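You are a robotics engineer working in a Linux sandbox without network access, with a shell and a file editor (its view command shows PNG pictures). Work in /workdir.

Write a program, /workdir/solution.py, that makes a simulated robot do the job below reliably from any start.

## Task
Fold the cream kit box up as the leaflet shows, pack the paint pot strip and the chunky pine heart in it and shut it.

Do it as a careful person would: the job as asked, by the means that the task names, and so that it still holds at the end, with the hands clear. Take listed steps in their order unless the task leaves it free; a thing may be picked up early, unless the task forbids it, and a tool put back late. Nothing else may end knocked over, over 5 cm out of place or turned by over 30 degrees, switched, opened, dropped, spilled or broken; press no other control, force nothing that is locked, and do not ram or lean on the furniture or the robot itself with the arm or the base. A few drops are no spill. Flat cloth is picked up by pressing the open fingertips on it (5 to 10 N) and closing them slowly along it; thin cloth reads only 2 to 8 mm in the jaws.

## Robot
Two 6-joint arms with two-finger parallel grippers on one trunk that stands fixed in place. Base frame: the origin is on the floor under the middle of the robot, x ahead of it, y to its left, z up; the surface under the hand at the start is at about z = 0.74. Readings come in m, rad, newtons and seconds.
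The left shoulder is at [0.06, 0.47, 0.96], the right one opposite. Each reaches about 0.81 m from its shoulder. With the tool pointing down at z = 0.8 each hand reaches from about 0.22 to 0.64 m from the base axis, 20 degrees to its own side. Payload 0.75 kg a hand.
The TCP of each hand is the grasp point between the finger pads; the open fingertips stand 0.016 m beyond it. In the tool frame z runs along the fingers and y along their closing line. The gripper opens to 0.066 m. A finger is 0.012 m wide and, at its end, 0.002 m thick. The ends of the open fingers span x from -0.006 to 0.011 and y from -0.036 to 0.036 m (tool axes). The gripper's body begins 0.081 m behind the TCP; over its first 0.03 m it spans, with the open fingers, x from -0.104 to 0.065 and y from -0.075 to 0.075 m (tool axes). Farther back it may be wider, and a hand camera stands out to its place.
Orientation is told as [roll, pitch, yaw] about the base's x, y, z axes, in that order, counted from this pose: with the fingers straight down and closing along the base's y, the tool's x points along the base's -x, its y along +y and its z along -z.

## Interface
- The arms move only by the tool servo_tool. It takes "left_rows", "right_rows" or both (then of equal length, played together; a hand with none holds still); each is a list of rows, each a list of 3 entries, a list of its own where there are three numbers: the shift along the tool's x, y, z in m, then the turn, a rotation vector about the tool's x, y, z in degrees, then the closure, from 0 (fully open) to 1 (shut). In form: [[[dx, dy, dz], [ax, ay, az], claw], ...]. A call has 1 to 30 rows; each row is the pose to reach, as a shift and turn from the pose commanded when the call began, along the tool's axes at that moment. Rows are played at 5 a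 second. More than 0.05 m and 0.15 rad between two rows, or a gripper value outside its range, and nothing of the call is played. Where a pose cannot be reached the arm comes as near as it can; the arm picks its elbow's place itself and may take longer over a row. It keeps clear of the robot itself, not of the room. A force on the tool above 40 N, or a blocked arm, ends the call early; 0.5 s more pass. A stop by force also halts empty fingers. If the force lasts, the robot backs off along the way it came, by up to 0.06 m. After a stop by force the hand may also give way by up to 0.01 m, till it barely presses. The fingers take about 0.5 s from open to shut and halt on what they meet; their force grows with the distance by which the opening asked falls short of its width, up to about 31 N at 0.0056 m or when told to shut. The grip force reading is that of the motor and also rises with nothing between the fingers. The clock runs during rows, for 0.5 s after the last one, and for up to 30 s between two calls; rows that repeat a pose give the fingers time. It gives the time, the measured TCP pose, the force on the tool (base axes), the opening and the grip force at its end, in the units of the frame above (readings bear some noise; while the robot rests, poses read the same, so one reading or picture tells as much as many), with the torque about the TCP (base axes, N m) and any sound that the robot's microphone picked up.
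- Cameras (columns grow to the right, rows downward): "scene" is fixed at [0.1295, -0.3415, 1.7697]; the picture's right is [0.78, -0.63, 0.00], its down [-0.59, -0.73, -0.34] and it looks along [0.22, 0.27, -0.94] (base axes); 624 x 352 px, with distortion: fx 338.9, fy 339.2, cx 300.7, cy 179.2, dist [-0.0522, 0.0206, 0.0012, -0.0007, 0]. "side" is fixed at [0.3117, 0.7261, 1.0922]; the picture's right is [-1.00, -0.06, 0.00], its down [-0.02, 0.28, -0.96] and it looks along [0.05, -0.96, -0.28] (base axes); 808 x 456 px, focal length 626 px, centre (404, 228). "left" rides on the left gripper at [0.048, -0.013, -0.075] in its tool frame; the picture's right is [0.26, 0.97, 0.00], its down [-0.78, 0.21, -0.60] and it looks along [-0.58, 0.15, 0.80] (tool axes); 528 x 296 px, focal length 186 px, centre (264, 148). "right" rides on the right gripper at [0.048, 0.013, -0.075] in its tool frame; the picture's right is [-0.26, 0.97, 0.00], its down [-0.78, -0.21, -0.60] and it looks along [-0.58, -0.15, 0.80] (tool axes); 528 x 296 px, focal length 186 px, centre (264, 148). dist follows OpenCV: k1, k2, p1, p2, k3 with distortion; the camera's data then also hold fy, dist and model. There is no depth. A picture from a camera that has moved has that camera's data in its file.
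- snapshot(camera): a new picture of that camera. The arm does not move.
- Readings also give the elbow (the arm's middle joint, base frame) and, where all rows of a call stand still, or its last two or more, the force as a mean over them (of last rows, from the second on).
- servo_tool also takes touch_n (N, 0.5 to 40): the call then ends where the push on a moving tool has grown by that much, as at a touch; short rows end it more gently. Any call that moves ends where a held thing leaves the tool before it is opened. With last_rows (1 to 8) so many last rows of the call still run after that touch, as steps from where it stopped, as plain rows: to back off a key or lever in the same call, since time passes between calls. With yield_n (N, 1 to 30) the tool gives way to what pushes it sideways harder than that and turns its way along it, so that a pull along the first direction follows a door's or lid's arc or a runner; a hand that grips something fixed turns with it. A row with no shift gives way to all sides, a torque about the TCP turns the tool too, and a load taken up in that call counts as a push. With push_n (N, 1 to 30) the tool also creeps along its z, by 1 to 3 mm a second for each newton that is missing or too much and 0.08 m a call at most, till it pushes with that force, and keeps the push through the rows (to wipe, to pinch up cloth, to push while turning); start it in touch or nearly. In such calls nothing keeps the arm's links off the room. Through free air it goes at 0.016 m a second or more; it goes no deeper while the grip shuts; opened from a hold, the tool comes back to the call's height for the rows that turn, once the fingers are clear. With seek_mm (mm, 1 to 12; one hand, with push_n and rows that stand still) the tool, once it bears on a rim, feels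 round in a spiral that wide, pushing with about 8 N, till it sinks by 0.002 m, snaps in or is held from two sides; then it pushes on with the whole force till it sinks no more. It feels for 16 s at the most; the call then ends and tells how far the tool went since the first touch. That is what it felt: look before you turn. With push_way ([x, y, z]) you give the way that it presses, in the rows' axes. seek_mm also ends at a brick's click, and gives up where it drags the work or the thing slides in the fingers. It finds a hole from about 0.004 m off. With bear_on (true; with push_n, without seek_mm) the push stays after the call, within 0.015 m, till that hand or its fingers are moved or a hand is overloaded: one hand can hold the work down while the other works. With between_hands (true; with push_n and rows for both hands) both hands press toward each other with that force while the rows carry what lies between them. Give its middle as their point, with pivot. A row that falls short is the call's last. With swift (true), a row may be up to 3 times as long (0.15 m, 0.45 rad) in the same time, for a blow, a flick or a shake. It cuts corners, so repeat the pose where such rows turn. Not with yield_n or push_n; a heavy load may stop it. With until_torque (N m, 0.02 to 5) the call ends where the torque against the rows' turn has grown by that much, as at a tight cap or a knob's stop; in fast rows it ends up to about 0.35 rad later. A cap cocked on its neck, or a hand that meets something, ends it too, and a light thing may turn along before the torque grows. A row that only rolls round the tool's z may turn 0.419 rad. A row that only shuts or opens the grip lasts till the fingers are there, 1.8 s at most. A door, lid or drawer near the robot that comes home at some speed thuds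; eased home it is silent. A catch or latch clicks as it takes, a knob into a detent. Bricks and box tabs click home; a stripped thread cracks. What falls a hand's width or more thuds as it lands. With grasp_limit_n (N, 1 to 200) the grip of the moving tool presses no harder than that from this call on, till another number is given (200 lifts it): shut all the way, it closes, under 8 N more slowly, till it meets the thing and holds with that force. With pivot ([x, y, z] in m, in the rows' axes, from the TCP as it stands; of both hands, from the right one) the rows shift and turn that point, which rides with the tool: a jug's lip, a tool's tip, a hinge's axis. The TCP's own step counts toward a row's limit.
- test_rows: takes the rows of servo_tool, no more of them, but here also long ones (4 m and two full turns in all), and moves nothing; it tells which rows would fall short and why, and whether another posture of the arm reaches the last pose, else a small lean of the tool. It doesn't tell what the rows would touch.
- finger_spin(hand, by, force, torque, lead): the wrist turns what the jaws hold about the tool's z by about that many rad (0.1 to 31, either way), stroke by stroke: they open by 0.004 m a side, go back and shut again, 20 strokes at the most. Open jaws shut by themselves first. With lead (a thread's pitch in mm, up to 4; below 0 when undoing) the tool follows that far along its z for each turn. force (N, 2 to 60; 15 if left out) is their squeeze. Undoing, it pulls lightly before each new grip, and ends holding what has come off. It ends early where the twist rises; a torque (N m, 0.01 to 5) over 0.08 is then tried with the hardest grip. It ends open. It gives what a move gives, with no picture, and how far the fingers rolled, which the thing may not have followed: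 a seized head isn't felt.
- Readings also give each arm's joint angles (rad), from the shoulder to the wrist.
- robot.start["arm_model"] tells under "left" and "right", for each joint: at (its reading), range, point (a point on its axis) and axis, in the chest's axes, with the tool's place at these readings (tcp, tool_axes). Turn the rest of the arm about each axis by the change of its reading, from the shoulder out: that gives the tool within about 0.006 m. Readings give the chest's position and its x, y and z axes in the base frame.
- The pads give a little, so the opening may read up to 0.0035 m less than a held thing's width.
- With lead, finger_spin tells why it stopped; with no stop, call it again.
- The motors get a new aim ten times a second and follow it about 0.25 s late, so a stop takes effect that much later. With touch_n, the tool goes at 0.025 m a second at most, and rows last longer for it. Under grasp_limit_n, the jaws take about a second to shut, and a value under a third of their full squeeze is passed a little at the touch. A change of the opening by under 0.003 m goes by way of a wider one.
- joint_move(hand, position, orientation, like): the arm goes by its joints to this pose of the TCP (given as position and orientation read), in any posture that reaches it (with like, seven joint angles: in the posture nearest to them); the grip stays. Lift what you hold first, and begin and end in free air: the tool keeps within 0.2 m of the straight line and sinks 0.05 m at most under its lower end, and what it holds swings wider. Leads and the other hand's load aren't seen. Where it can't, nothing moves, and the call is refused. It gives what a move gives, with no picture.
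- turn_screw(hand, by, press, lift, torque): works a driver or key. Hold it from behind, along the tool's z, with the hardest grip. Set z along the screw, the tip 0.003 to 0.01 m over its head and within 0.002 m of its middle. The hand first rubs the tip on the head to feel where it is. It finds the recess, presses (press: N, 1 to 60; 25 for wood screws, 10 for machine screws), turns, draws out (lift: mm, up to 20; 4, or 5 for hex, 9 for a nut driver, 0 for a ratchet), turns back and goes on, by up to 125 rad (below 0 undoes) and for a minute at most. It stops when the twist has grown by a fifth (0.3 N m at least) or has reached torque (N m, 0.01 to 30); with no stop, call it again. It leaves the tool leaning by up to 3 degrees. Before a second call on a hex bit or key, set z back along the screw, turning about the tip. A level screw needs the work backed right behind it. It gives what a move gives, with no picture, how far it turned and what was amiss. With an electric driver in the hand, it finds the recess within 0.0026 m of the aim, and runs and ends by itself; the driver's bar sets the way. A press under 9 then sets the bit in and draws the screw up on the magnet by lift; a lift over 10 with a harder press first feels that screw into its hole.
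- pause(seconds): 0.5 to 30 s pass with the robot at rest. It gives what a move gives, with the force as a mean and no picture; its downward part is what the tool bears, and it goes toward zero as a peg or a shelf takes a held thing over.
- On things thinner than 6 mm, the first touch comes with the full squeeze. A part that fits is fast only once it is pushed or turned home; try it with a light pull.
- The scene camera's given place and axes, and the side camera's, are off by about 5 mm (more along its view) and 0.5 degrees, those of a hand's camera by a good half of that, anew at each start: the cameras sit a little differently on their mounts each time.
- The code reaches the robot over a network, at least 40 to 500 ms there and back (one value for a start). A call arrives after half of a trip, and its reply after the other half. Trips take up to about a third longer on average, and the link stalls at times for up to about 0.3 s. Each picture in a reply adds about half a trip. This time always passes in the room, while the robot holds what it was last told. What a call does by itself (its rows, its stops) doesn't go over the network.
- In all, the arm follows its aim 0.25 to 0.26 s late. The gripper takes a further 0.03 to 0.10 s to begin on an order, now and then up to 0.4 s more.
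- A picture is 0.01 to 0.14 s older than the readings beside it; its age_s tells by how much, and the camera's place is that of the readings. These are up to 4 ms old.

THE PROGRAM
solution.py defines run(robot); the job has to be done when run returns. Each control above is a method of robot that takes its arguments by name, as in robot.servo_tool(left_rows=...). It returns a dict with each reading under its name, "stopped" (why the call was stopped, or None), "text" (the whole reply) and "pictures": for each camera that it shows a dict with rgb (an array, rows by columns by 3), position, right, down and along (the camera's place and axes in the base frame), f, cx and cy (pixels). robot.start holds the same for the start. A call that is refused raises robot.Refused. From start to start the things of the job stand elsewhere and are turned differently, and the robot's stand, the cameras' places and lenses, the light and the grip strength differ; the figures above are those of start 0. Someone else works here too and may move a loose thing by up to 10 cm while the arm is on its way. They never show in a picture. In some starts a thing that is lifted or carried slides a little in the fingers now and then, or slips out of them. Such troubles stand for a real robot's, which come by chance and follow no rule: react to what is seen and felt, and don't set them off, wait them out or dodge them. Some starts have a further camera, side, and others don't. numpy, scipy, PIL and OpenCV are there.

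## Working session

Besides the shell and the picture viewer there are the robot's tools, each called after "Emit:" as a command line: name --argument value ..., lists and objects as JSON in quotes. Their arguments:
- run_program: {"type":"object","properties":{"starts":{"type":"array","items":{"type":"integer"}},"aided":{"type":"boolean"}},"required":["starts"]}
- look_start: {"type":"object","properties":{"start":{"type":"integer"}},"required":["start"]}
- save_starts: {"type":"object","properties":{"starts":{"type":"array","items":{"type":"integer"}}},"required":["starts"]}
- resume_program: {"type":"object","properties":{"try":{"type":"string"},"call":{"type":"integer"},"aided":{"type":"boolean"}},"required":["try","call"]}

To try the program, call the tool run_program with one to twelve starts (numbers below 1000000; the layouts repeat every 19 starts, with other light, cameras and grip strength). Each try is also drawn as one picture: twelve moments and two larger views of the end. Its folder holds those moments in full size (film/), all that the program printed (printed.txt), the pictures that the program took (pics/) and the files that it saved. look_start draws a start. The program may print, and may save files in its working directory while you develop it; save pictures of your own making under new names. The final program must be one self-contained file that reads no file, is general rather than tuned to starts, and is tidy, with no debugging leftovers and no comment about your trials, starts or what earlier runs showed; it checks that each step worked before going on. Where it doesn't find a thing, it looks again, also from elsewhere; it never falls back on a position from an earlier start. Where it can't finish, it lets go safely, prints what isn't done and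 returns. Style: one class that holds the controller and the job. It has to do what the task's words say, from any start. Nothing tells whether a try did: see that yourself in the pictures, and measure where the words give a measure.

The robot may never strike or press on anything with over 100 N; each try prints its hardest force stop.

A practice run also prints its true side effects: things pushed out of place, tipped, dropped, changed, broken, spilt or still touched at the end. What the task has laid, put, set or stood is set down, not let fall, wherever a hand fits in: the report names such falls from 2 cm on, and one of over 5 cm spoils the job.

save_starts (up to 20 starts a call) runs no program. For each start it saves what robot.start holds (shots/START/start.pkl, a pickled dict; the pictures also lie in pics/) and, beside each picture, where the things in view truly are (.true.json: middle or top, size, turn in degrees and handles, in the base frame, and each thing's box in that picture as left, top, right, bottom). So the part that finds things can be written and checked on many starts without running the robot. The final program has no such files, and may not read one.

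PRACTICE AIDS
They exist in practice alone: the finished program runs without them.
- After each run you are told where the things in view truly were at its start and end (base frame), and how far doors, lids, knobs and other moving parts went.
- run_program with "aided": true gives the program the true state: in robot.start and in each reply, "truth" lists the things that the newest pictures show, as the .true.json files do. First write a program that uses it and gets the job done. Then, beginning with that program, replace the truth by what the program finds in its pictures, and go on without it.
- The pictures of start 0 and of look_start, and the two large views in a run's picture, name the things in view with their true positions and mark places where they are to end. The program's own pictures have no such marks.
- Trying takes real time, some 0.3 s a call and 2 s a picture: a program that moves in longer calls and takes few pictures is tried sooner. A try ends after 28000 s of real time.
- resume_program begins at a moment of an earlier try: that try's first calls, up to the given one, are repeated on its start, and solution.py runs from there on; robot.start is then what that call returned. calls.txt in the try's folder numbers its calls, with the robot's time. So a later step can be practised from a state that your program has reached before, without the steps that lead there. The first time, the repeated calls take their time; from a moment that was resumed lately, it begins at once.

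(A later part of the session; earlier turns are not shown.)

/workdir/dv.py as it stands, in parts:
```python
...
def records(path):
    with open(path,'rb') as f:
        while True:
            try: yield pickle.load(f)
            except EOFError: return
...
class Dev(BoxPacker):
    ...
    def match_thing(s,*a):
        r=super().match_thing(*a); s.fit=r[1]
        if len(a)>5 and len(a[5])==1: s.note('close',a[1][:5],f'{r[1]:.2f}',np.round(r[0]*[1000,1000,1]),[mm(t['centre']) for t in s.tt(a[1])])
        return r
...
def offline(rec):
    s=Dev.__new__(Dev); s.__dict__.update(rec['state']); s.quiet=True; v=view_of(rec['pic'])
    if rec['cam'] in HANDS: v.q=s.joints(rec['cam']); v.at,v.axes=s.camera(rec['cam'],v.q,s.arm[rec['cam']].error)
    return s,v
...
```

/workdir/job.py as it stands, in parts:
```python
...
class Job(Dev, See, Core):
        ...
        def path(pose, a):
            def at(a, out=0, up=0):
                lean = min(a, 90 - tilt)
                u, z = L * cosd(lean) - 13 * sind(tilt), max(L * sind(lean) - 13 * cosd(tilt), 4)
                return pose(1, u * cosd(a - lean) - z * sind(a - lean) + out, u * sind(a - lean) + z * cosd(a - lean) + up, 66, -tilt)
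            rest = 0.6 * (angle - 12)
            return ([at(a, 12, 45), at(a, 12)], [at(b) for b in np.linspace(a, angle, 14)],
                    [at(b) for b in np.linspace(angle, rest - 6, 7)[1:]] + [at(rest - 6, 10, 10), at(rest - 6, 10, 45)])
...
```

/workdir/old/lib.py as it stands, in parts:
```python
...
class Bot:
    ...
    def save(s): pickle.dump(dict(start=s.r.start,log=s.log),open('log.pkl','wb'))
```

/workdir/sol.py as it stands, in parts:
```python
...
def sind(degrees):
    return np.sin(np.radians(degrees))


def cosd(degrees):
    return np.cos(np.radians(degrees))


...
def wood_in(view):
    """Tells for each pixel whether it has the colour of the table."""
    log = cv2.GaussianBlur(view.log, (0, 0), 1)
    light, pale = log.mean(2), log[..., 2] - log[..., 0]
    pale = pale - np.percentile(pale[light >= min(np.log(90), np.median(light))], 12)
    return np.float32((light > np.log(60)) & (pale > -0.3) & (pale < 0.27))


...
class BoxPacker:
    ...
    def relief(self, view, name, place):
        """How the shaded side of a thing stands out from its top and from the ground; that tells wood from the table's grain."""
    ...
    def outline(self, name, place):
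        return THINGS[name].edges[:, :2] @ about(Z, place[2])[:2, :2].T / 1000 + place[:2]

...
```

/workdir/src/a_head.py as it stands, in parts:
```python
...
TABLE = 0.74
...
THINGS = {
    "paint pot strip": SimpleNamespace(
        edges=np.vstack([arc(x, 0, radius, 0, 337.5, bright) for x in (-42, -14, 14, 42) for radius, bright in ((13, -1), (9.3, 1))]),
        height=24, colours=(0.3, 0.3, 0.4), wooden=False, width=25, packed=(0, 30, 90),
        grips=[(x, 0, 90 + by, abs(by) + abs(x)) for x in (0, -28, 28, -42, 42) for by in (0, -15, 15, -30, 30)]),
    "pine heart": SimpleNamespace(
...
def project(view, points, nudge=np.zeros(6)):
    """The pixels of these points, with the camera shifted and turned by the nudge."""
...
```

```bash
cd /workdir && cat > t12.py <<'E'
from dv import *
from PIL import Image
recs=[r for r in records('runs/105_start250/pics.pkl') if r['call'] in (65,67,76,78)]
ims=[]
for r in recs[:2]:
    s,v=offline(r)
    im=r['pic']['rgb'].copy()
    im=cv2.resize(im,None,fx=1.6,fy=1.6)
    place=np.array([0.581,-0.069,276.])
    px=project(v,np.c_[s.outline('pine heart',place),np.full(len(THINGS['pine heart'].edges),TABLE+THINGS['pine heart'].height/1000)])
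    for p in px: cv2.circle(im,(int(p[0]*1.6),int(p[1]*1.6)),1,(255,0,0),-1)
    print(r['call'],r['where'],s.match_thing(v,'pine heart',place,0.008,0.002,place[2:]))
    ims.append(im)
Image.fromarray(np.hstack(ims)).save('v/a.png')
E
python3 t12.py; sed -n 1,211p src/a_head.py
```

```text
65 attempt>park>carry:947 (array([  0.581,  -0.069, 276.   ]), np.float32(0.8801665))
67 attempt>park>carry:953 (array([  0.583,  -0.067, 276.   ]), np.float32(0.26687852))
"""Folds the cream kit box as its leaflet shows, packs the paint pot strip and the pine heart in it and shuts it."""
import re
from types import SimpleNamespace

import cv2
import numpy as np
from scipy.spatial.transform import Rotation

X, Y, Z = np.eye(3)
HANDS = ("left", "right")
SIDE = {"left": 1, "right": -1}
OTHER = {"left": "right", "right": "left"}
TABLE = 0.74
CARD = 0.002
TABLE_FRICTION = 0.5

JOINTS = [0, 1, 3, 4, 5, 6]
DOWN = np.diag([-1.0, 1.0, -1.0])
TIP = np.array([0.003, 0, 0.0175])
SLACK = np.zeros(6)
# Of each joint: its play, and how far it gives per N m under a load on the tool and under the arm's own weight.
PLAY = np.radians([0.14, 0.8, 0.48, 0.1, 0.22, 0.2])
GIVE = np.radians([0.85, 0.25, 0.22, 0.6, 0.4, 1.2])
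SAG = np.radians(0.128)
# How far an arm's readings may be off: six joints, its stand, and the shift and turn of the camera on its mount.
DOUBT = np.r_[np.radians([1, 1, 1, 2, 3, 5]), [0.004] * 3, [0.003] * 3, [0.005] * 3]
# In the tool frame: an open finger's outline (up its ridge, across its end, down its pad) and the corners of the gripper's body.
FINGER = np.array([[12.27, 42.02, -4], [8.38, 32.78, 16], [-1.63, 32.64, 16], [-8.19, 34.28, -4]]) / 1000
BODY = np.array([[x, y, z] for x in (-0.104, 0.065) for y in (-0.075, 0.075) for z in (-0.081, -0.111)])
# The robot keeps these points of the tool frame 0.04 m off its own stand, whose upper front edge is at this x and z.
HULL = np.array([[0, 33, -40], [0, -33, -40], [0, 46, -85], [0, -46, -85], [-85, 0, -109], [31, 0, -81]]) / 1000
STAND = np.array([0.175, 0.83])
# Poses that turn every joint while the camera sees the blank: spin, lean, pitch, x, y toward the own side, height.
SIGHTS = [(0, 0, -20, 0.30, 0, 0.16), (60, 20, 0, 0.34, 0.02, 0.12), (95, 0, 20, 0.38, 0.10, 0.10), (105, 25, 0, 0.35, 0.03, 0.11),
          (-60, 10, 0, 0.31, 0.12, 0.12), (-90, 30, -10, 0.33, 0, 0.09), (0, 30, 10, 0.33, 0, 0.09)]
SIGHTS_ACROSS = [(30, 45, 0, 0.3, 0, 0.12), (0, 40, -10, 0.3, 0, 0.12), (-75, 0, -15, 0.3, 0, 0.14), (-90, 30, -10, 0.33, 0, 0.09),
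                 (-100, 0, 15, 0.38, 0, 0.12)]

# The blank in mm (x to the box's right, y toward its lid). Of each panel: its parent, a point of its crease, the way
# from the crease into the panel, and its outline (the right half of those in the middle).
MIDDLE = {
    "floor": (None, (0, 0), (0, 1), [(76.2, -80.6), (76.2, 80.6)]),
    "front": ("floor", (0, -80.6), (0, -1), [(76, -80.6), (76, -133)]),
    "ridge": ("front", (0, -133), (0, -1), [(76, -133), (73, -138.9)]),
    "inner": ("ridge", (0, -138.9), (0, -1), [(73.2, -138.9), (70.7, -191), (61, -191), (61, -193), (25, -193), (25, -191)]),
    "back": ("floor", (0, 80.6), (0, 1), [(76, 80.6), (76, 133.1)]),
    "lid": ("back", (0, 133.1), (0, 1), [(76, 133.1), (72, 138), (72, 279), (72, 286.2)]),
    "flap": ("lid", (0, 286.2), (0, 1), [(67.5, 286.2), (56.5, 330)])}
PAIRED = {
    "side": ("floor", (76.2, 0), (1, 0), [(76.2, -77.4), (129, -77.4), (129, 77.4), (76.2, 77.4)]),
    "front ear": ("side", (103, -77.7), (0, -1), [(78, -77.7), (78, -136.1), (117.8, -136.1), (127.5, -116.6), (127.5, -77.7)]),
    "back ear": ("side", (103, 77.7), (0, 1), [(78, 77.7), (78, 136.1), (117.8, 136.1), (127.5, 116.6), (127.5, 77.7)]),
    "wing": ("lid", (72, 210), (1, 0), [(72, 138), (84, 141), (100, 156), (110.6, 173), (117.3, 189), (117.3, 262.3), (72, 279.4)])}
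# From the crease to the free edge, of the panels that are picked up off the table.
LENGTH = {"left side": 52.8, "right side": 52.8, "inner": 52.1, "flap": 43.8}
# Where the box is worked on (x, y, yaw): within reach of both hands, off the robot's stand and the back of the table.
FAR_SIDE_PLACE = (0.318, -0.03, 179)
NEAR_SIDE_PLACE = (0.372, -0.03, 178)
WORK_PLACE = (0.35, -0.015, 180)
# The table is kept clear for that up to this x and y; the things to pack wait beside it, where there is room.
WORK_ROOM = (0.5, 0.22)
PARKING = (0.29, 0.32)


def sind(degrees):
    return np.sin(np.radians(degrees))


def cosd(degrees):
    return np.cos(np.radians(degrees))


def unit(v):
    return np.asarray(v, float) / np.linalg.norm(v)


def turn(w):
    """The rotation matrix of a rotation vector."""
    return cv2.Rodrigues(np.asarray(w, float))[0]


def about(axis, degrees):
    return turn(unit(axis) * np.radians(degrees))


def rotvec(R):
    return Rotation.from_matrix(R).as_rotvec()


def facing(hand, spin=0, lean=0, pitch=0):
    """Tool axes: spun so that the camera is toward the other hand at 90, the wrist leaning to its own side and back."""
    return about(Y, -pitch) @ about(X, -SIDE[hand] * lean) @ about(Z, SIDE[hand] * spin) @ DOWN


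def overbend(rest):
    """How far a hand has to bend a crease for it to spring back to this angle."""
    return 14 + rest / 0.6


def drawing():
    """Every panel of the blank in metres, with points along its edges and their outward normals."""
    listed = {name: (parent, at, way, half + [(-x, y) for x, y in half[::-1]], 1) for name, (parent, at, way, half) in MIDDLE.items()}
    for name, (parent, at, way, outline) in PAIRED.items():
        for side, sign in (("right", 1), ("left", -1)):
            listed[f"{side} {name}"] = parent if parent in MIDDLE else f"{side} {parent}", at, way, outline, sign
    panels = {}
    for name, (parent, at, way, outline, sign) in listed.items():
        corners = np.array([(sign * x, y, 0) for x, y in outline]) / 1000
        way = np.array([sign * way[0], way[1], 0.0])
        winding = np.sign(cv2.contourArea(np.float32(corners[:, :2] * 1000), True))
        edge = [(a + unit(b - a) * t, winding * np.cross(unit(b - a), Z)) for a, b in zip(corners, np.roll(corners, -1, 0))
                for t in np.arange(0.003, np.linalg.norm(b - a) - 0.0025, 0.004)]
        panels[name] = SimpleNamespace(parent=parent, at=np.array([sign * at[0], at[1], 0]) / 1000, way=way, axis=np.cross(way, Z),
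                                       corners=corners, points=np.array(edge)[:, 0], normals=np.array(edge)[:, 1])
    return panels


PANELS = drawing()


def frames(box):
    """The turn and shift that take each panel from the flat drawing to the base frame."""
    placed = {"floor": (turn(Z * np.radians(box["yaw"])), np.array([box["x"], box["y"], TABLE + CARD / 2]))}
    for name, panel in PANELS.items():
        if panel.parent:
            R, t = placed[panel.parent]
            folded = R @ turn(panel.axis * np.radians(box[name]))
            placed[name] = folded, t + (R - folded) @ panel.at
    return placed


def flat_blank(x, y, yaw):
    return {"x": x, "y": y, "yaw": yaw, **{name: 0.0 for name, panel in PANELS.items() if panel.parent}}


def blank_rim():
    """Points on the upper side of the flat blank's cut edges, and their outward normals."""
    points, normals = [np.vstack([getattr(panel, key) for panel in PANELS.values()]) for key in ("points", "normals")]
    free = [all(cv2.pointPolygonTest(np.float32(panel.corners[:, :2]), (float(x), float(y)), False) < 0 for panel in PANELS.values())
            for x, y, _ in points + 0.004 * normals]
    return points[free] + Z * CARD / 2, normals[free]


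RIM, RIM_NORMALS = blank_rim()


def arc(x, y, radius, first, last, bright=-1):
    """Points on an arc in mm, each with the way toward its brighter side: inward, or outward with bright 1."""
    way = np.array([(cosd(angle), sind(angle)) for angle in np.linspace(first, last, 16)])
    return np.c_[[x, y] + radius * way, bright * way]


def heart_outline():
    lobe = arc(13.8, 10, 15, -43, 150)
    half = np.vstack([lobe, np.linspace(np.r_[1.5, -23.5, lobe[0, 2:]], lobe[0], 10, endpoint=False)])
    return np.vstack([half, half * [-1, 1, -1, 1]])


# Of each thing, in mm: the edges of its top, its height, the mix of colours in which they show best, the grips on it
# (x, y, heading of the closing line, how awkward that is), its width in them, and its place in the box.
THINGS = {
    "paint pot strip": SimpleNamespace(
        edges=np.vstack([arc(x, 0, radius, 0, 337.5, bright) for x in (-42, -14, 14, 42) for radius, bright in ((13, -1), (9.3, 1))]),
        height=24, colours=(0.3, 0.3, 0.4), wooden=False, width=25, packed=(0, 30, 90),
        grips=[(x, 0, 90 + by, abs(by) + abs(x)) for x in (0, -28, 28, -42, 42) for by in (0, -15, 15, -30, 30)]),
    "pine heart": SimpleNamespace(
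        edges=heart_outline(), height=20, colours=(1, 0, 0), wooden=True, width=49, packed=(0, -22, 0),
        grips=[(-7, 2.9, -46.2, 0), (7, 2.9, 46.2, 0)])}


def view_of(picture):
    """A picture's colours as logarithms, with its lens and the place and axes of its camera."""
    axes = Rotation.from_matrix(np.array([picture["right"], picture["down"], picture["along"]]).T).as_matrix()
    return SimpleNamespace(lens=picture, log=np.log(picture["rgb"].astype(np.float32) + 8), at=np.array(picture["position"]), axes=axes)


def project(view, points, nudge=np.zeros(6)):
    """The pixels of these points, with the camera shifted and turned by the nudge."""
    seen = (points - view.at - nudge[:3]) @ (turn(nudge[3:]) @ view.axes)
    depth = np.where(seen[..., 2] > 0.01, seen[..., 2], 1e-4)
    x, y = np.clip(seen[..., 0] / depth, -2.5, 2.5), np.clip(seen[..., 1] / depth, -2.5, 2.5)
    lens = view.lens
    k1, k2, p1, p2, k3 = lens.get("dist", np.zeros(5))
    r = x * x + y * y
    swell = 1 + r * (k1 + r * (k2 + r * k3))
    x, y = x * swell + 2 * p1 * x * y + p2 * (r + 2 * x * x), y * swell + p1 * (r + 2 * y * y) + 2 * p2 * x * y
    return np.stack([lens["cx"] + lens["f"] * x, lens["cy"] + lens.get("fy", lens["f"]) * y], -1) - 0.5


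def sample(image, pixels, beyond=2):
    pixels = np.float32(pixels)
    return cv2.remap(image, pixels[..., 0], pixels[..., 1], cv2.INTER_LINEAR, borderValue=(beyond,) * 3)


def level_grid(xs, ys, z):
    return np.stack(np.broadcast_arrays(xs, ys[:, None], z), -1)


def wood_in(view):
    """Tells for each pixel whether it has the colour of the table."""
    log = cv2.GaussianBlur(view.log, (0, 0), 1)
    light, pale = log.mean(2), log[..., 2] - log[..., 0]
    pale = pale - np.percentile(pale[light >= min(np.log(90), np.median(light))], 12)
    return np.float32((light > np.log(60)) & (pale > -0.3) & (pale < 0.27))


def slopes_of(function, at, step):
    value = function(at)
    return value, np.array([function(at + by) - value for by in step * np.eye(len(at))]).T / step
```

View /workdir/v/a.png

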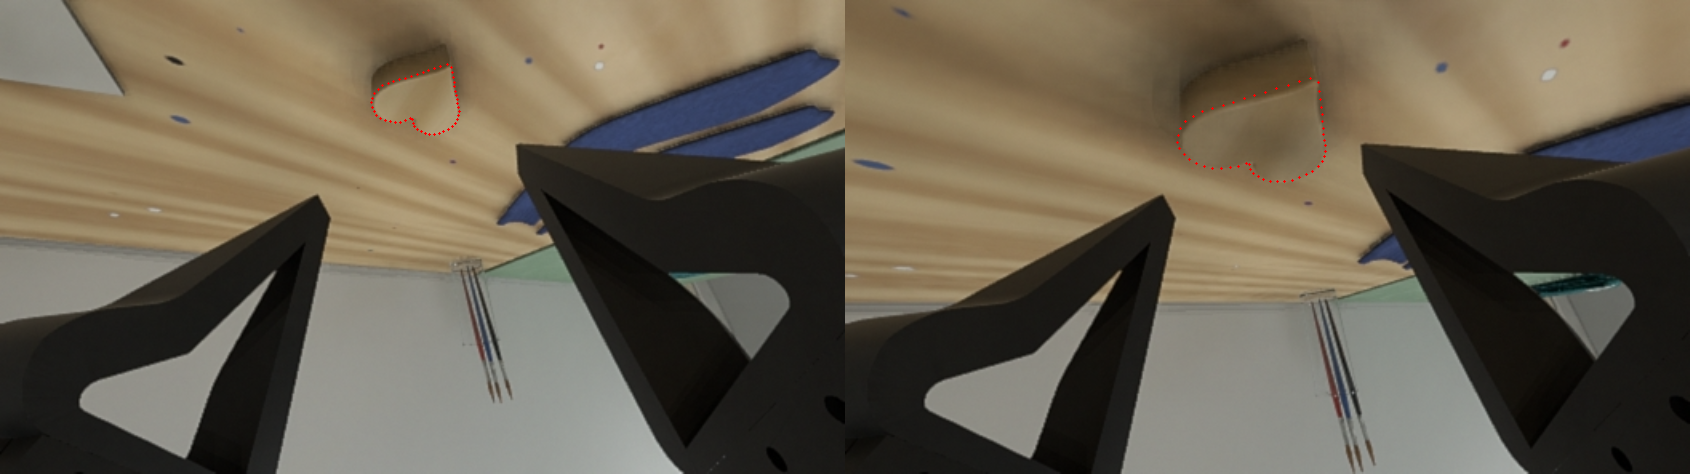

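```bash
cd /workdir && cat > t12.py <<'E'
from dv import *
from PIL import Image
import sol
recs=[r for r in records('runs/105_start250/pics.pkl') if r['call'] in (65,67,76,78)]
ims=[]
for r in recs[:2]:
    s,v=offline(r)
    place=np.array([0.581,-0.069,276.])
    w=wood_in(v)
    ims.append(np.uint8(r['pic']['rgb']*(0.3+0.7*w[...,None])))
    print(s.relief(v,'pine heart',place))
    old=sol.wood_in
    sol.wood_in=lambda v: np.ones(v.log.shape[:2],np.float32)
    print(s.match_thing(v,'pine heart',place,0.008,0.002,place[2:]))
    sol.wood_in=old
Image.fromarray(np.hstack(ims)).save('v/a.png')
E
python3 t12.py
```

```text
0.55640614
(array([  0.581,  -0.069, 276.   ]), np.float32(0.8801665))
0.3968617
(array([  0.583,  -0.067, 276.   ]), np.float32(0.26687852))
```

View /workdir/v/a.png

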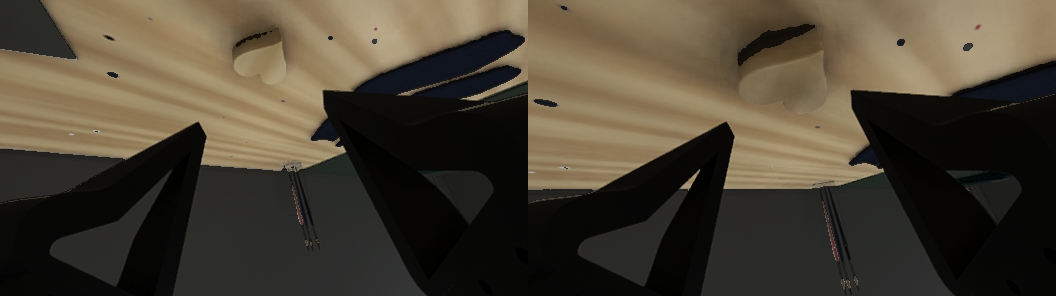

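```bash
cd /workdir && cat > t12.py <<'E'
from dv import *
import re
there=[];gone=[]
for d in sorted(glob.glob('runs/10[0125]_start*')):
    if not os.path.exists(d+'/pics.pkl'): continue
    L=[l for l in open(d+'/log.txt') if 'close pine' in l]
    calls={int(l[1:].split()[0]):l for l in L[:3]}
    for r in records(d+'/pics.pkl'):
        if r['call'] in calls:
            l=calls[r['call']]; place=np.array([float(x) for x in re.findall(r'\[([^\]]*)\]',l)[1].split()])/[1000,1000,1]
            s,v=offline(r)
            a=s.relief(v,'pine heart',place)
            g=[s.relief(v,'pine heart',place+[0.06*cosd(t),0.06*sind(t),0]) for t in range(0,360,30)]
            print(d[5:],l.split()[4],f'{a:.2f}',np.round(np.sort(g)[-3:],2))
E
timeout 500 python3 t12.py
```

```text
100_start112 0.82 0.57 [0.06 0.07 0.09]
100_start112 0.83 0.39 [0.04 0.04 0.07]
100_start113 0.96 0.61 [0.03 0.04 0.06]
100_start113 0.83 0.18 [0.08 0.09 0.12]
100_start120 0.85 0.43 [0.05 0.07 0.1 ]
100_start120 0.88 0.45 [0.07 0.08 0.1 ]
100_start134 1.00 0.53 [0.05 0.07 0.11]
100_start134 0.95 0.59 [0.06 0.06 0.15]
100_start137 0.66 0.46 [0.06 0.07 0.07]
100_start137 0.86 0.36 [0.05 0.05 0.11]
100_start138 0.78 0.53 [0.04 0.06 0.09]
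100_start138 0.96 0.50 [0.07 0.08 0.16]
100_start139 0.76 0.43 [0.04 0.04 0.08]
100_start139 0.95 0.55 [0.02 0.03 0.05]
100_start144 0.62 0.59 [0.04 0.05 0.06]
100_start150 0.87 0.51 [0.05 0.07 0.17]
100_start150 1.00 0.59 [0.1  0.11 0.22]
100_start151 0.80 0.47 [0.05 0.06 0.09]
100_start151 0.92 0.54 [0.07 0.13 0.13]
100_start41 0.64 0.61 [0.07 0.07 0.16]
100_start41 1.02 0.49 [0.02 0.04 0.11]
100_start41 0.81 0.43 [0.02 0.04 0.04]
100_start54 0.74 0.44 [0.03 0.04 0.06]
100_start54 0.89 0.53 [0.04 0.05 0.06]
102_start144 0.98 0.32 [0.07 0.08 0.1 ]
105_start218 0.87 0.50 [0.03 0.06 0.16]
105_start218 0.94 0.38 [0.07 0.08 0.09]
105_start231 0.86 0.34 [0.05 0.08 0.08]
105_start231 0.92 0.54 [0.01 0.02 0.03]
105_start231 1.05 0.42 [0.08 0.09 0.13]
105_start233 0.80 0.53 [0.03 0.06 0.1 ]
105_start233 0.87 0.49 [0.06 0.07 0.12]
105_start241 0.74 0.09 [0.06 0.07 0.1 ]
105_start241 0.94 0.48 [0.01 0.02 0.06]
105_start250 0.27 0.28 [0.06 0.15 0.15]
105_start250 0.28 0.34 [0.07 0.15 0.16]
105_start250 0.36 0.38 [0.08 0.11 0.15]
105_start259 -0.02 -0.01 [0.   0.01 0.04]
105_start259 0.98 0.48 [0.04 0.05 0.06]
105_start259 0.96 0.52 [0.05 0.09 0.1 ]
105_start260 0.91 0.44 [0.06 0.07 0.09]
105_start260 0.88 0.40 [0.03 0.03 0.05]
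105_start262 0.90 0.57 [0.01 0.06 0.13]
105_start262 1.02 0.50 [0.02 0.04 0.06]
```

```bash
cd /workdir && cat src/e_fold.py
```

```text
    # ---- Laying the box out ----

    def find_blank(self):
        """Finds the flat blank from above, or else through the right hand's camera."""
        self.aside(*HANDS)
        self.scene = self.snapshot("scene")
        self.box = self.match_blank(self.scene)
        for y in (-0.2, -0.05, -0.35):
            if not self.box:
                self.go("right", self.vantage("right", np.array([0.4, y, TABLE]), facing("right"), 0.36))
                self.box = self.match_blank(self.look("right"))
        if not self.box:
            raise RuntimeError("the box is nowhere to be seen")

    def learn_arms(self):
        self.find_blank()
        self.study(0.04, left=SIGHTS_ACROSS, right=SIGHTS[:5])

    def drag(self, hands, x, y, yaw):
        """Slides the box, which these hands press down, to a place; it takes both hands to turn it."""
        was, goal = np.array([self.box["x"], self.box["y"], self.box["yaw"]]), np.array([x, y, yaw])
        held = {hand: self.tip(hand)[0][:2] - was[:2] for hand in hands}

        def ways(hand, path):
            force, last = -self.arm[hand].load[2], self.tip(hand)[0][:2]
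            for at in path:
                pull = TABLE_FRICTION * force * (at - last) / max(np.linalg.norm(at - last), 0.002)
                yield np.r_[at, self.aimed(hand)[0][2]], None, None, np.r_[pull, -force, 0, 0, 0]
                last = at

        def slide(paths):
            self.play({hand: self.route(hand, list(ways(hand, paths[hand]))) for hand in hands})

        places = np.linspace(was, goal, int(self.off(*goal) / 0.01) + 2)[1:]
        paths = {hand: [place[:2] + about(Z, place[2] - was[2])[:2, :2] @ held[hand] for place in places] for hand in hands}
        slide(paths)
        miss = {hand: paths[hand][-1] - self.tip(hand)[0][:2] for hand in hands}
        if max(map(np.linalg.norm, miss.values())) > 0.003:
            slide({hand: [paths[hand][-1] + np.clip(miss[hand], -0.008, 0.008)] for hand in hands})
        slide({hand: [self.tip(hand)[0][:2]] for hand in hands})
        self.box.update(x=x, y=y, yaw=yaw)

    def off(self, x, y, yaw):
        """How far the box's middle, or its end by being turned, is from a place."""
        return max(abs(x - self.box["x"]), abs(y - self.box["y"]), 0.003 * abs(yaw - self.box["yaw"]))

    def shift(self, place, within=0.01):
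        """Brings the box, its lid still flat, to a place with fingertips pressed on it."""
        for _ in range(4):
            if self.off(*place) < within:
                return
            if self.off(self.box["x"], self.box["y"], place[2]) >= within and self.box["y"] > -0.1:
                self.hold_down("right", self.spot(0, 110), facing("right", 0, 20), 1, 7)
                self.hold_down("left", self.spot(0, -110 if self.box["inner"] < 10 else -20), facing("left", 60, 20), 1, 8)
                self.drag(HANDS, *place)
                self.let_up("left")
                self.aside("left")
            else:
                self.hold_down("right", self.spot(0, 35), facing("right"), 0.5, 6)
                if abs(place[1] - self.box["y"]) > 0.05:
                    self.drag(["right"], place[0], self.box["y"], self.box["yaw"])
                self.drag(["right"], *place[:2], self.box["yaw"])
            self.let_up("right")
            self.relocate(0.012)
        if self.off(*place) > within + 0.008:
            raise RuntimeError("the box doesn't slide into place")

    def relocate(self, moved):
        self.go("right", self.overlook("right"))
        view = self.look("right")
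        if self.box["left side"] < 2:
            self.box = self.match_blank(view) or self.box
        self.track([view], {"x": moved, "y": moved, "yaw": 200 * moved})

    def lay_out(self):
        """Slides the blank toward the left hand and off the back of the table, and then square to its place."""
        self.find_blank()
        self.relocate(0.008)
        R, t = frames(self.box)["floor"]
        if self.box["y"] < -0.09 or self.box["x"] > 0.43:
            self.shift((t[0] + min(0.17 - (RIM @ R.T + t)[:, 0].min(), 0.02), -0.06, self.box["yaw"]), 0.025)
        self.shift(FAR_SIDE_PLACE)
        self.study(0, left=SIGHTS, right=SIGHTS)

    # ---- Bending a panel up off the table ----

    def crease(self, name, along, R):
        """Gives the ways of a hand that closes across a crease of the flat drawing, so many mm along it.

        A way is told by one fingertip (-1 the inner, 1 the outer, 0 their middle): how far out from the crease and above
        the card it is, the gap, the tilt toward the box, and how hard that fingertip presses down and pulls inward."""
        panel, (B, t) = PANELS[name], frames(self.box)["floor"]
        out = B @ panel.way
        origin = t + B @ (panel.at + along / 1000 * abs(panel.axis)) + Z * (CARD / 2 + 0.005 * abs(R[2, 0]))

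        def way(finger, u, z, gap=66, tilt=0, force=0, pull=0):
            lever, push = (cosd(tilt) * out + sind(tilt) * Z) * finger * gap / 2000, -force * Z - pull * out
            return origin + (u * out + z * Z) / 1000 - lever, about(np.cross(out, Z), tilt) @ R, 1 - gap / 66, np.r_[push, np.cross(lever, push)]
        return way

    def felt(self, hand, name):
        """Where the inner fingertip is, in mm out from a panel's crease and above the card, and the gap."""
        panel, (B, t), (p, R) = PANELS[name], frames(self.box)["floor"], self.tip(hand)
        out = B @ panel.way
        at = 1000 * (p - t - B @ panel.at) - R[:, 1] * np.sign(R[:, 1] @ out) * self.opening(hand) / 2
        return at @ out, at[2] - 1, self.opening(hand)

    def straddle(self, hand, name, along, inside, gap, tilt, top, force):
        """Sets one fingertip on the card, so many mm inside a crease, with the other one beyond the panel's edge."""
        def course(spin):
            way = self.crease(name, along, self.upright(hand, spin))
            return [way(-1, 3 - inside, 70, gap, tilt)] + [way(-1, -inside, 0, 60, t) for t in np.linspace(tilt, top, 4)]

        spin = min((90, -90) if PANELS[name].way[0] else (0, 180), key=lambda spin: self.posture(hand, course(spin))[1])
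        self.go(hand, *course(spin))
        self.check(hand, moved=0.002, **{name: 1.5})
        way = self.crease(name, along, self.upright(hand, spin))
        rows = self.route(hand, [way(-1, 3 - inside, z, gap, tilt) for z in (25, 10)], 0.02)
        rows += [self.route(hand, [way(-1, -inside, z, gap, tilt, f)])[-1] for z, f in ((5, 0), (1, 0), (0, force / 3), (0, force / 1.5))]
        self.play({hand: rows})
        return way

    def let_go(self, hand, name, way, tilt, expected):
        """Lifts the hand off a bent panel and looks how that has come to rest."""
        u, z, gap = self.felt(hand, name)
        self.arm[hand].claw = 1 - gap / 66
        self.move(hand, way(-1, u, z + 3, gap, tilt), way(-1, u, z + 12, min(gap + 10, 66), tilt - 5), pace=0.2)
        self.move(hand, way(-1, u + 6, 70, 66, 0), way(0, 40, 100), grasp_limit_n=200)
        views = [self.look(hand)]
        self.move(hand, way(0, -60, 130))
        self.box[name] = expected
        ears = {ear: 10 for ear in PANELS if PANELS[ear].parent == name and "side" in name and expected > 60}
        self.track(views + [self.look(hand)], {"x": 0.008, "y": 0.004, "yaw": 1.5, name: 12, **ears})

    def pinch(self, hand, name, along, flat):
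        """Pinches a low panel between a fingertip pressed on the card and one at its edge, and tilts it up about the first."""
        length, angle, top, force = LENGTH[name], 0 if flat else max(self.box[name], 3), 38, 17
        inside = 5 if flat else 61 - length * cosd(angle)
        tilt = -2 if flat else -1 if angle < 8 else 0
        way = self.straddle(hand, name, along, inside, min(66, length + inside + 6), tilt, top, force)
        u, z, _ = self.felt(hand, name)
        p, R, _, load = way(-1, u, z, length * cosd(angle) - u, tilt, force, 3)
        if flat:
            for tight in (2.5, 5.7):
                self.move(hand, (p, R, 1 - (length - u - tight) / 66, load), pace=0.07)
                if self.now[hand + "_grip_force"] > 4:
                    break
        else:
            self.play({hand: [(self.solve(hand, p, R, self.arm[hand].aim)[0], 1, load)] * 4}, grasp_limit_n=5)
        u, z, gap = self.felt(hand, name)
        ways = []
        for t in np.arange(tilt + 1, top, 1.5 if flat else 2.5):
            wider = np.sqrt(length ** 2 - (length * sind(angle) - u * sind(t)) ** 2) - u * cosd(t) - length * cosd(angle) + u
            p, R, _, load = way(-1, u, z + 2 * sind(t), gap + (0 if flat else wider), t, force, 3)
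            ways.append((p, R, None, load))
        self.move(hand, *ways, (p, R, None, load / 2))
        self.let_go(hand, name, way, top, 10 if flat else 20 + 0.7 * angle)

    def sweep(self, hand, name, along, angle, force):
        """Holds the card with one fingertip and closes the other one, tilted, over a raised panel till its crease has set."""
        length, top = LENGTH[name], 24
        way = self.straddle(hand, name, along, min(62 - length * cosd(self.box[name]), 0.95 * length), 66, 2, top, force)
        u, z, _ = self.felt(hand, name)
        z += 2 * sind(top)
        angle = min(angle, 87 + top + np.degrees(np.arcsin(min(-u * cosd(top) / length, 1))))
        gap = (z * cosd(angle) - u * sind(angle)) / sind(angle - top) - 1
        self.move(hand, *[way(-1, u, z, min(0.65 * length - u * cosd(t), 62), t, force, 3) for t in np.linspace(2, top, 3)],
                  way(-1, u, z, gap, top, force, 3), pace=0.08)
        self.wait(1 if name == "inner" else 5)
        self.move(hand, way(-1, u, z - 0.4, min(12 - u, 62), top / 2, force / 2), pace=0.12)
        self.let_go(hand, name, way, top / 2, 0.6 * (angle - 24))

    def lift(self, hand, name, along, least, place=None):
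        """Pinches a panel up, again and again, till it stands at this angle by itself."""
        flat = False
        for _ in range(10):
            if self.box[name] >= least:
                return
            if place:
                self.shift(place, 0.02)
            flat = self.box[name] < 8 and not flat
            self.pinch(hand, name, along, flat)
        raise RuntimeError(f"the {name} doesn't come up")

    def bend(self, hand, name, along, rest, angle, force, place=None):
        """Bends a panel up off the table, and over to this angle till it comes to rest as steep as asked."""
        for sweeps in range(6):
            self.lift(hand, name, along, 40, place)
            if self.box[name] > rest + 2 - 2 * sweeps:
                return
            if place:
                self.shift(place, 0.02)
            self.sweep(hand, name, along, angle, force)
        raise RuntimeError(f"the {name} doesn't stay up")

    # ---- The tray ----

    def fold_sides(self):
        x, y, yaw = NEAR_SIDE_PLACE
        room = min(self.stand_room("right", self.posture("right", [(np.array([x - 0.108, y - 0.05, TABLE]), R)])[0])
                   for R in (about(Z, yaw - 180) @ facing("right", spin) for spin in (90, -90)))
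        self.aside("left")
        near = x + np.clip(0.01 - room, -0.012, 0.02), y, yaw
        for name, place, force in (("left side", FAR_SIDE_PLACE, 19), ("right side", near, 13)):
            if self.box[name] < 79:
                self.shift(place)
                self.bend("right", name, 55, 86, 159, force, place)

    def hold_flat(self, hand):
        """Holds the box by the wall that still lies flat on the hand's own side."""
        self.hold_down(hand, self.spot(0, -118 * SIDE[hand]), self.upright(hand, 90, 15), 0.6, 14)

    def fold_ear(self, hand, name, rest):
        """Takes an ear by its top edge and turns it about its crease."""
        panel, side = PANELS[name], PANELS[PANELS[name].parent]

        def way(angle, flip, up=0, gap=0):
            B, t = frames({**self.box, panel.parent: 90, name: angle})[name]
            top, across = B @ side.way, flip * B[:, 2]
            R = np.array([np.cross(top, across), across, -top]).T
            return t + B @ (side.at + side.way * (41 + up) / 1000 + panel.way * 0.113) + 0.003 * R[:, 0], R, 1 - gap / 66

        def course(flip):
            first = max(self.box[name], -8)
            return [way(first, flip, 45, 50)] + [way(angle, flip) for angle in np.linspace(first, overbend(rest), 12)]

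        flip = min((1, -1), key=lambda flip: self.posture(hand, course(flip))[1] + max(-R[0, 0] for _, R, _ in course(flip)))
        self.go(hand, *course(flip))
        self.check(hand, **{name: 8, panel.parent: 3})
        self.move(hand, (*course(flip)[1][:2], None), step=0.02)
        self.move(hand, course(flip)[1], pace=0.15)
        if self.opening(hand) > 0.5:
            self.move(hand, *course(flip)[2:], swing=0.13)
            self.wait(2)
            self.move(hand, *[way(angle, flip) for angle in np.linspace(overbend(rest), rest, 6)[1:]], swing=0.13)
            self.box[name] = rest - 4
        self.move(hand, way(self.box[name], flip, 0, 30), way(self.box[name], flip, 60, 66), pace=0.15)
        self.check(hand, **{name: 15, panel.parent: 3})

    def fold_ears(self):
        self.shift(WORK_PLACE, 0.009)
        for hand, end, rest in (("right", "back", 92), ("left", "front", 89)):
            ears = [name for name in (f"left {end} ear", f"right {end} ear") if self.box[name] < 78]
            if ears:
                self.hold_flat(OTHER[hand])
                for name in ears:
                    for _ in range(3):
                        self.fold_ear(hand, name, rest)
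                        if self.box[name] > 78:
                            break
                    else:
                        raise RuntimeError(f"the {name} doesn't stay in")
                self.let_up(OTHER[hand])

    def raise_front(self):
        """Lifts the front wall by the inner wall, which stands up from its end."""
        way = self.crease("front", 0, self.upright("left"))
        self.go("left", way(0, 60, 35, 40))
        self.move("left", way(0, 58.3, 35, 0), pace=0.15)
        if self.opening("left") < 0.5:
            raise RuntimeError("the fingers missed the inner wall")
        self.move("left", *[way(0, 58.3 * cosd(a) - 36 * sind(a / 4), 58.3 * sind(a) + 36 * cosd(a / 4) - 1, 0, a / 4)
                            for a in np.linspace(0, 66, 9)[1:]])
        self.move("left", way(0, 30, 88, 50, 10), way(0, 35, 110, 66), pace=0.15)
        self.box.update(front=27, inner=65)
        self.check("left", moved=0.002, front=10, inner=10)

    def roll_front(self):
        """One pad scoops the front wall upright; then the other finger rolls the inner wall over the ears and down against it."""
        way = self.crease("front", -40, self.upright("left", 0, 0, -15))
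        first = max(self.box["front"] - 15, 12)
        u, z = 47 * cosd(first), 47 * sind(first)
        self.move("left", way(-1, 50, 110, 66, -45), way(1, u + 45, z + 45, 66, -45), way(1, u, z, 66, -45), step=0.02)
        self.move("left", *[way(1, 48 * cosd(a), 48 * sind(a), 66, -45) for a in np.linspace(first + 8, 94, 8)])
< truncated lines 275-277 >
...:
                if self.lag("left")[2] > 0.013:
                    self.wait(1.5)
            if self.lag("left")[2] > 0.018:
                raise RuntimeError("the inner wall rests on the ears")
        self.move("left", way(1, 1, 18, 0, 0, 4), pace=0.1, step=0.008)
        if self.opening("left") > 11:
            raise RuntimeError("the double wall doesn't close")
        self.move("left", (*self.tip("left"), 0.8, SLACK))
        self.move("left", (None, None, 1), grasp_limit_n=8)
        self.box.update(front=90, ridge=55, inner=123)

    def lock_front(self):
        """The left fingers keep the double wall together while the right ones press its top, till the tabs click home."""
        R = self.upright("right", 55, 20, 15)
        self.let_up("right", 0.07)
        self.settle("right")
        self.move("right", (self.spot(62, -35, 95), R, 0.3))
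        self.check("right", moved=0.004, ridge=10, inner=10)
        for y in (-78.5, -76, -81):
            self.move("right", (self.spot(62, y, 72), R, 1))
            self.move("right", (self.spot(62, y, 60),), step=0.005)
            for force in (10, 22):
                self.move("right", (self.spot(62, y, 53), R, 1, np.r_[-force * Z, 0, 0, 0]))
            for _ in range(2):
                if not self.clicked:
                    self.wait(1.5)
                if not self.clicked:
                    self.release("left", 4)
                    self.move("left", (None, None, 1), grasp_limit_n=6)
            if self.clicked:
                self.release("left", 6)
                self.wait(3)
            self.move("right", (self.spot(62, y, 62), R, 1, SLACK))
            if self.clicked:
                break
        self.move("right", (self.spot(62, -30, 95),))
        self.release("left", 24)
        self.move("left", (self.aimed("left")[0] + 0.07 * Z,), grasp_limit_n=200)

    def fold_front(self):
        if self.clicked:
            self.hold_down("left", self.spot(0, -78, 54), self.upright("left", 90), 0.2, 18)
            self.wait(3)
            self.let_up("left")
        else:
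            self.shift(WORK_PLACE, 0.025)
            if self.box["front"] < 15:
                self.box.update(front=0, ridge=0, inner=self.box["front"] + self.box["ridge"] + self.box["inner"])
                self.hold_flat("right")
                self.bend("left", "inner", 0, 74, 145, 13)
                self.let_up("right")
            self.hold_down("right", self.spot(0, 50), self.upright("right", 0, 15), 0.6, 15)
            self.go("left", self.crease("front", 0, self.upright("left"))(0, 50, 110, 66))
            self.check("left", inner=4, front=3)
            if self.box["front"] < 15:
                self.raise_front()
            self.roll_front()
            self.lock_front()
        if not self.clicked:
            self.box.update(front=52, ridge=35, inner=75)
            raise RuntimeError("the inner wall's tabs didn't click")
        self.box.update({name: 89 for name in PANELS if "side" in name or "front" in name}, ridge=90, inner=90)
        self.survey()

    # ---- The lid ----

    def hold_tray(self):
        """Holds the tray down by its floor, at the work place."""
        if self.box["back"] + self.box["lid"] < 12:
            self.shift(WORK_PLACE, 0.015)
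        self.hold_down("left", self.spot(0, -8), self.upright("left", 90, 30), 0.1, 7)
        if self.off(*WORK_PLACE[:2], self.box["yaw"]) > 0.008:
            self.drag(["left"], *WORK_PLACE[:2], self.box["yaw"])
        self.press("left", 17)
        self.relocate(0.008)

    def by_edge(self, name, x, y, angles, gap=0, up=0, flip=1, slant=0):
        """The way in which the fingers come along the lid from its far end and take a panel at a point of the drawing."""
        B, t = frames({**self.box, **angles})[name]
        R = about(B[:, 2], -slant) @ np.array([flip * B[:, 0], flip * B[:, 2], -B[:, 1]]).T
        return t + B @ np.array([x, y, 0]) / 1000 - R[:, 2] * up / 1000, R, 1 - gap / 66

    def by_flap(self, angles, gap=0, up=0):
        return self.by_edge("flap", 0, 316, dict(zip(("back", "lid", "flap"), angles)), gap, up)

    def lid_angles(self):
        return self.box["back"], self.box["lid"], self.box["flap"]

    def take_flap(self):
        """Takes the flap by its end: from the table by getting a finger under it, or else along it."""
        if self.box["back"] + self.box["lid"] < 12:
            self.box.update(back=0, lid=0)
            self.lift("right", "flap", 0, 13)
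            self.box.update(lid=3, flap=32)
            (p, R, claw), out = self.by_flap(self.lid_angles(), 52), 0.018 * frames(self.box)["floor"][0][:, 1]
            self.go("right", (p + out + 0.02 * Z, R, claw))
            self.move("right", (p + out,), (p,), step=0.008)
        else:
            self.go("right", self.by_flap(self.lid_angles(), 50, 40))
            self.check("right", moved=0.001, back=3, lid=4, flap=5)
            self.move("right", self.by_flap(self.lid_angles(), 50), step=0.02)
        self.move("right", self.by_flap(self.lid_angles()), pace=0.15)
        if self.opening("right") < 0.5:
            raise RuntimeError("the fingers missed the flap")

    def lead_lid(self, *stops):
        """Leads the back wall, the lid and the flap by the flap through these sets of their angles, and lets go at the last."""
        for stop in stops:
            first = np.array(self.lid_angles())
            self.move("right", *map(self.by_flap, np.linspace(first, stop, int(abs(stop - first).max() / 10) + 2)[1:]))
            if self.opening("right") < 0.5:
                raise RuntimeError("the flap slipped out of the fingers")
            self.box.update(zip(("back", "lid", "flap"), stop))
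            if stop[2] > 90:
                self.wait(2)
        self.move("right", self.by_flap(stops[-1], 50), self.by_flap(stops[-1], 66, 50), pace=0.15)

    def raise_lid(self):
        self.take_flap()
        self.lead_lid((0, 60, 10), (0, 105, -15), (45, 60, -15), (85, 36, -26), (35, 45, 0))
        self.box.update(back=30, lid=45)
        self.check("right", moved=0.001, back=3, lid=4, flap=8)

    def fold_wing(self, name, rest):
        """Takes a wing of the standing lid by its end and turns it about its crease."""
        sign = PANELS[name].way[0]

        def way(angle, flip, up=0, gap=0):
            was = np.array(self.lid_angles()[:2])
            back, lid = was + ([34, 42] - was) * min((angle - self.box[name]) / 75, 1)
            return self.by_edge(name, 107 * sign, 254, {name: angle, "back": back, "lid": lid}, gap, up, flip, 20 * sign)

        def course(flip):
            return [way(self.box[name], flip, 45, 50)] + [way(angle, flip) for angle in np.linspace(self.box[name], overbend(rest), 12)]

        flip = min((1, -1), key=lambda flip: self.posture("right", course(flip))[1])
        self.go("right", *course(flip))
        self.check("right", moved=0.001, back=2, lid=3, **{name: 4})
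        self.move("right", way(self.box[name], flip, 0, 50), step=0.02)
        self.move("right", way(self.box[name], flip), pace=0.15)
        if self.opening("right") > 0.5:
            self.move("right", *course(flip)[2:], swing=0.13)
            self.box.update(back=34, lid=42)
            self.wait(4)
            self.move("right", *[way(angle, flip) for angle in np.linspace(overbend(rest), rest + 3, 6)[1:]], swing=0.13)
            self.box[name] = rest
        self.move("right", way(self.box[name], flip, 0, 30), way(self.box[name], flip, 60, 40), pace=0.15)
        self.box.update(back=29, lid=42)
        self.check("right", moved=0.001, back=2, lid=3, **{name: 10})

    def fold_flap(self):
        self.take_flap()
        self.lead_lid((10, 25, 50), (0, 15, 126), (18, 45, 48))
        self.box.update(back=12, lid=37, flap=58)
        self.check("right", moved=0.001, back=3, lid=4, flap=8)

    def fold_lid(self):
        self.hold_tray()
        for name in ("left wing", "right wing"):
            for _ in range(3):
                if self.box[name] > 85:
                    break
                if self.box["back"] < 15 or self.box["lid"] < 25:
                    self.raise_lid()
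                self.fold_wing(name, 90.5)
            if self.box[name] <= 82:
                raise RuntimeError(f"the {name} doesn't stay in")
        self.fold_flap()
        if self.box["flap"] < 42:
            raise RuntimeError("the flap doesn't stay in")
        self.let_up("left", 0.09)

    def astride(self, y, z, gap=0, lean=50):
        """The right hand's way behind the lid, told by where its upper fingertip is over the floor."""
        return self.spot(0, y + gap / 2 * cosd(lean), z - gap / 2 * sind(lean)), self.upright("right", 0, lean), 1 - gap / 66

    def poke(self, y, z, lean=35):
        return self.spot(0, y, z), self.upright("left", 0, lean), 1

    def nudge(self, hand, *ways, within=0.012):
        self.move(hand, *ways, step=0.012, pace=0.12)
        if np.linalg.norm(self.tip(hand)[0] - ways[-1][0]) > within:
            raise RuntimeError("the lid jams")

    def flap_edge(self, **angles):
        """Where the flap's free edge is, in mm along the box's floor and above it."""
        placed = frames({**self.box, **angles})
        (R, t), (B, floor) = placed["flap"], placed["floor"]
        return 1000 * (B.T @ (t + R @ [0, 0.33, 0] - floor))[1:]

    def lower_lid(self):
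        """The right hand brings the back wall up and the lid down till the wings are in, while the left one backs the tray."""
        begun = self.box["back"] > 70 and self.box["lid"] > 55
        over = self.astride(50, 110, 66, 41) if begun else self.astride(300, 70)
        self.play({"left": self.travel("left", [self.poke(-125 if begun else -100, 35, 45)]), "right": self.travel("right", [over])})
        if not begun:
            backward = np.r_[frames(self.box)["floor"][0][:, 1], 0, 0, 0]
            self.move("left", self.poke(-82, 35, 45))
            self.nudge("right", *[self.astride(*stop) for stop in ((230, 85), (180, 105), (135, 95), (135, 70), (140, 52), (125, 52))])
            self.box.update(back=40, lid=45)
            self.move("left", (None, None, None, 2 * backward))
            for *stop, force in ((110, 65, 10, 1), (95, 73, 30, 2), (76, 77, 50, 5), (60, 78, 58, 4), (48, 76, 66, 1)):
                self.nudge("right", (*self.astride(*stop), -force * backward), within=0.025)
            self.box.update(back=86, lid=69)
        self.nudge("right", (*self.astride(36, 74, 66, 41), SLACK))
        self.nudge("left", (*self.poke(-125, 35, 45), SLACK), (*self.poke(-150, 75)[:2], 0))

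    def tuck_flap(self):
        """The left fingers carry the flap's edge over the front wall, and the right hand presses the lid down on it."""
        self.check("left", moved=0.003, lid=4, flap=5)
        y, z = self.flap_edge()
        lid = min(self.box["lid"], 157 - self.box["back"])
        arc = [self.flap_edge(lid=lid, flap=flap) for flap in np.linspace(self.box["flap"] + 12, 100, 4)]
        self.nudge("left", self.poke(y - 20, z - 3), self.poke(y + 6, z - 9), *[self.poke(y + 2, z - 7) for y, z in arc])
        self.nudge("left", self.poke(-54, 54))
        self.nudge("right", self.astride(34, 68, 64, 36))
        self.nudge("right", self.astride(32.4, 62.4, 62.1, 30.7))
        self.nudge("left", self.poke(-62, 56))
        self.nudge("left", self.poke(-100, 72))
        self.nudge("right", self.astride(31.5, 54, 59, 23))

    def shut(self):
        self.survey(0.004, back=4, lid=4, flap=4)
        self.lower_lid()
        self.tuck_flap()
        self.nudge("left", self.poke(-90, 90), self.poke(-58, 75, 30), self.poke(-58, 56, 30))
        self.wait(5)
        self.nudge("right", self.astride(34, 65, 66, 20), self.astride(60, 140, 66, 20))
        self.nudge("left", self.poke(-58, 70, 30), self.poke(-80, 140, 30))
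        self.box.update(back=89, lid=92, flap=86)
        self.survey(back=4, lid=8)
        self.go("left", self.vantage("left", self.spot(0, -80, 50), self.upright("left"), 0.18))
        view, before = self.look("left"), np.array([[self.spot(x, -94, 35) for x in range(-40, 41, 10)]])
        if sample(wood_in(view), project(view, before), 0).mean() < 0.4:
            self.box.update(lid=85, flap=45)
            raise RuntimeError("the flap is outside the front wall")
        if self.box["back"] + self.box["lid"] < 177:
            raise RuntimeError("the lid doesn't stay shut")

    # ---- The job ----

    def withdraw(self):
        """Lets go of the card and draws both hands back the way they point."""
        for hand in HANDS:
            try:
                if self.opening(hand) < 50:
                    self.release(hand, 14)
                p, R = self.aimed(hand)
                if p[2] < self.headroom(hand):
                    self.move(hand, (p - 0.01 * R[:, 2], R, None, SLACK), (p - 0.04 * R[:, 2] + 0.04 * Z,), step=0.015)
                self.move(hand, (None, None, 0), grasp_limit_n=200)
            except RuntimeError:
                continue

    def run(self):
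        ears = [name for name in PANELS if "ear" in name]
        steps = [("finding the box", self.learn_arms, []),
                 ("clearing the work place", self.park, []),
                 ("laying the box out", self.lay_out, []),
                 ("folding the sides up", self.fold_sides, ["left side", "right side"]),
                 ("folding the ears in", self.fold_ears, ears),
                 ("rolling the front wall over", self.fold_front, ["front", "ridge", "inner"]),
                 ("folding the lid, its wings and its flap", self.fold_lid, ["back", "lid", "left wing", "right wing", "flap"]),
                 ("packing the strip and the heart", self.pack, ["back", "lid"]),
                 ("shutting the lid", self.shut, ["back", "lid", "flap"])]
        for hand in HANDS:
            self.find_fingers(hand)
        for done, (what, step, panels) in enumerate(steps):
            trouble = self.attempt(step, panels)
            if trouble:
                print(f"Not done, because {trouble}:", "; ".join(what for what, _, _ in steps[done:]))
                break
        self.attempt(lambda: self.aside(*HANDS), [])

    def attempt(self, step, panels):
        """Does a step; after trouble, draws back, looks at these panels anew and tries again. Gives the lasting trouble."""
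        trouble = None
        for _ in range(6):
            try:
                for hand in HANDS:
                    self.settle(hand)
                if trouble and panels:
                    self.survey(0.02, **{name: 20 for name in panels})
                    self.survey(0.005, **{name: 6 for name in panels})
                step()
                return None
            except RuntimeError as error:
                trouble = str(error)
                self.withdraw()
        return trouble


def run(robot):
    BoxPacker(robot).run()
```

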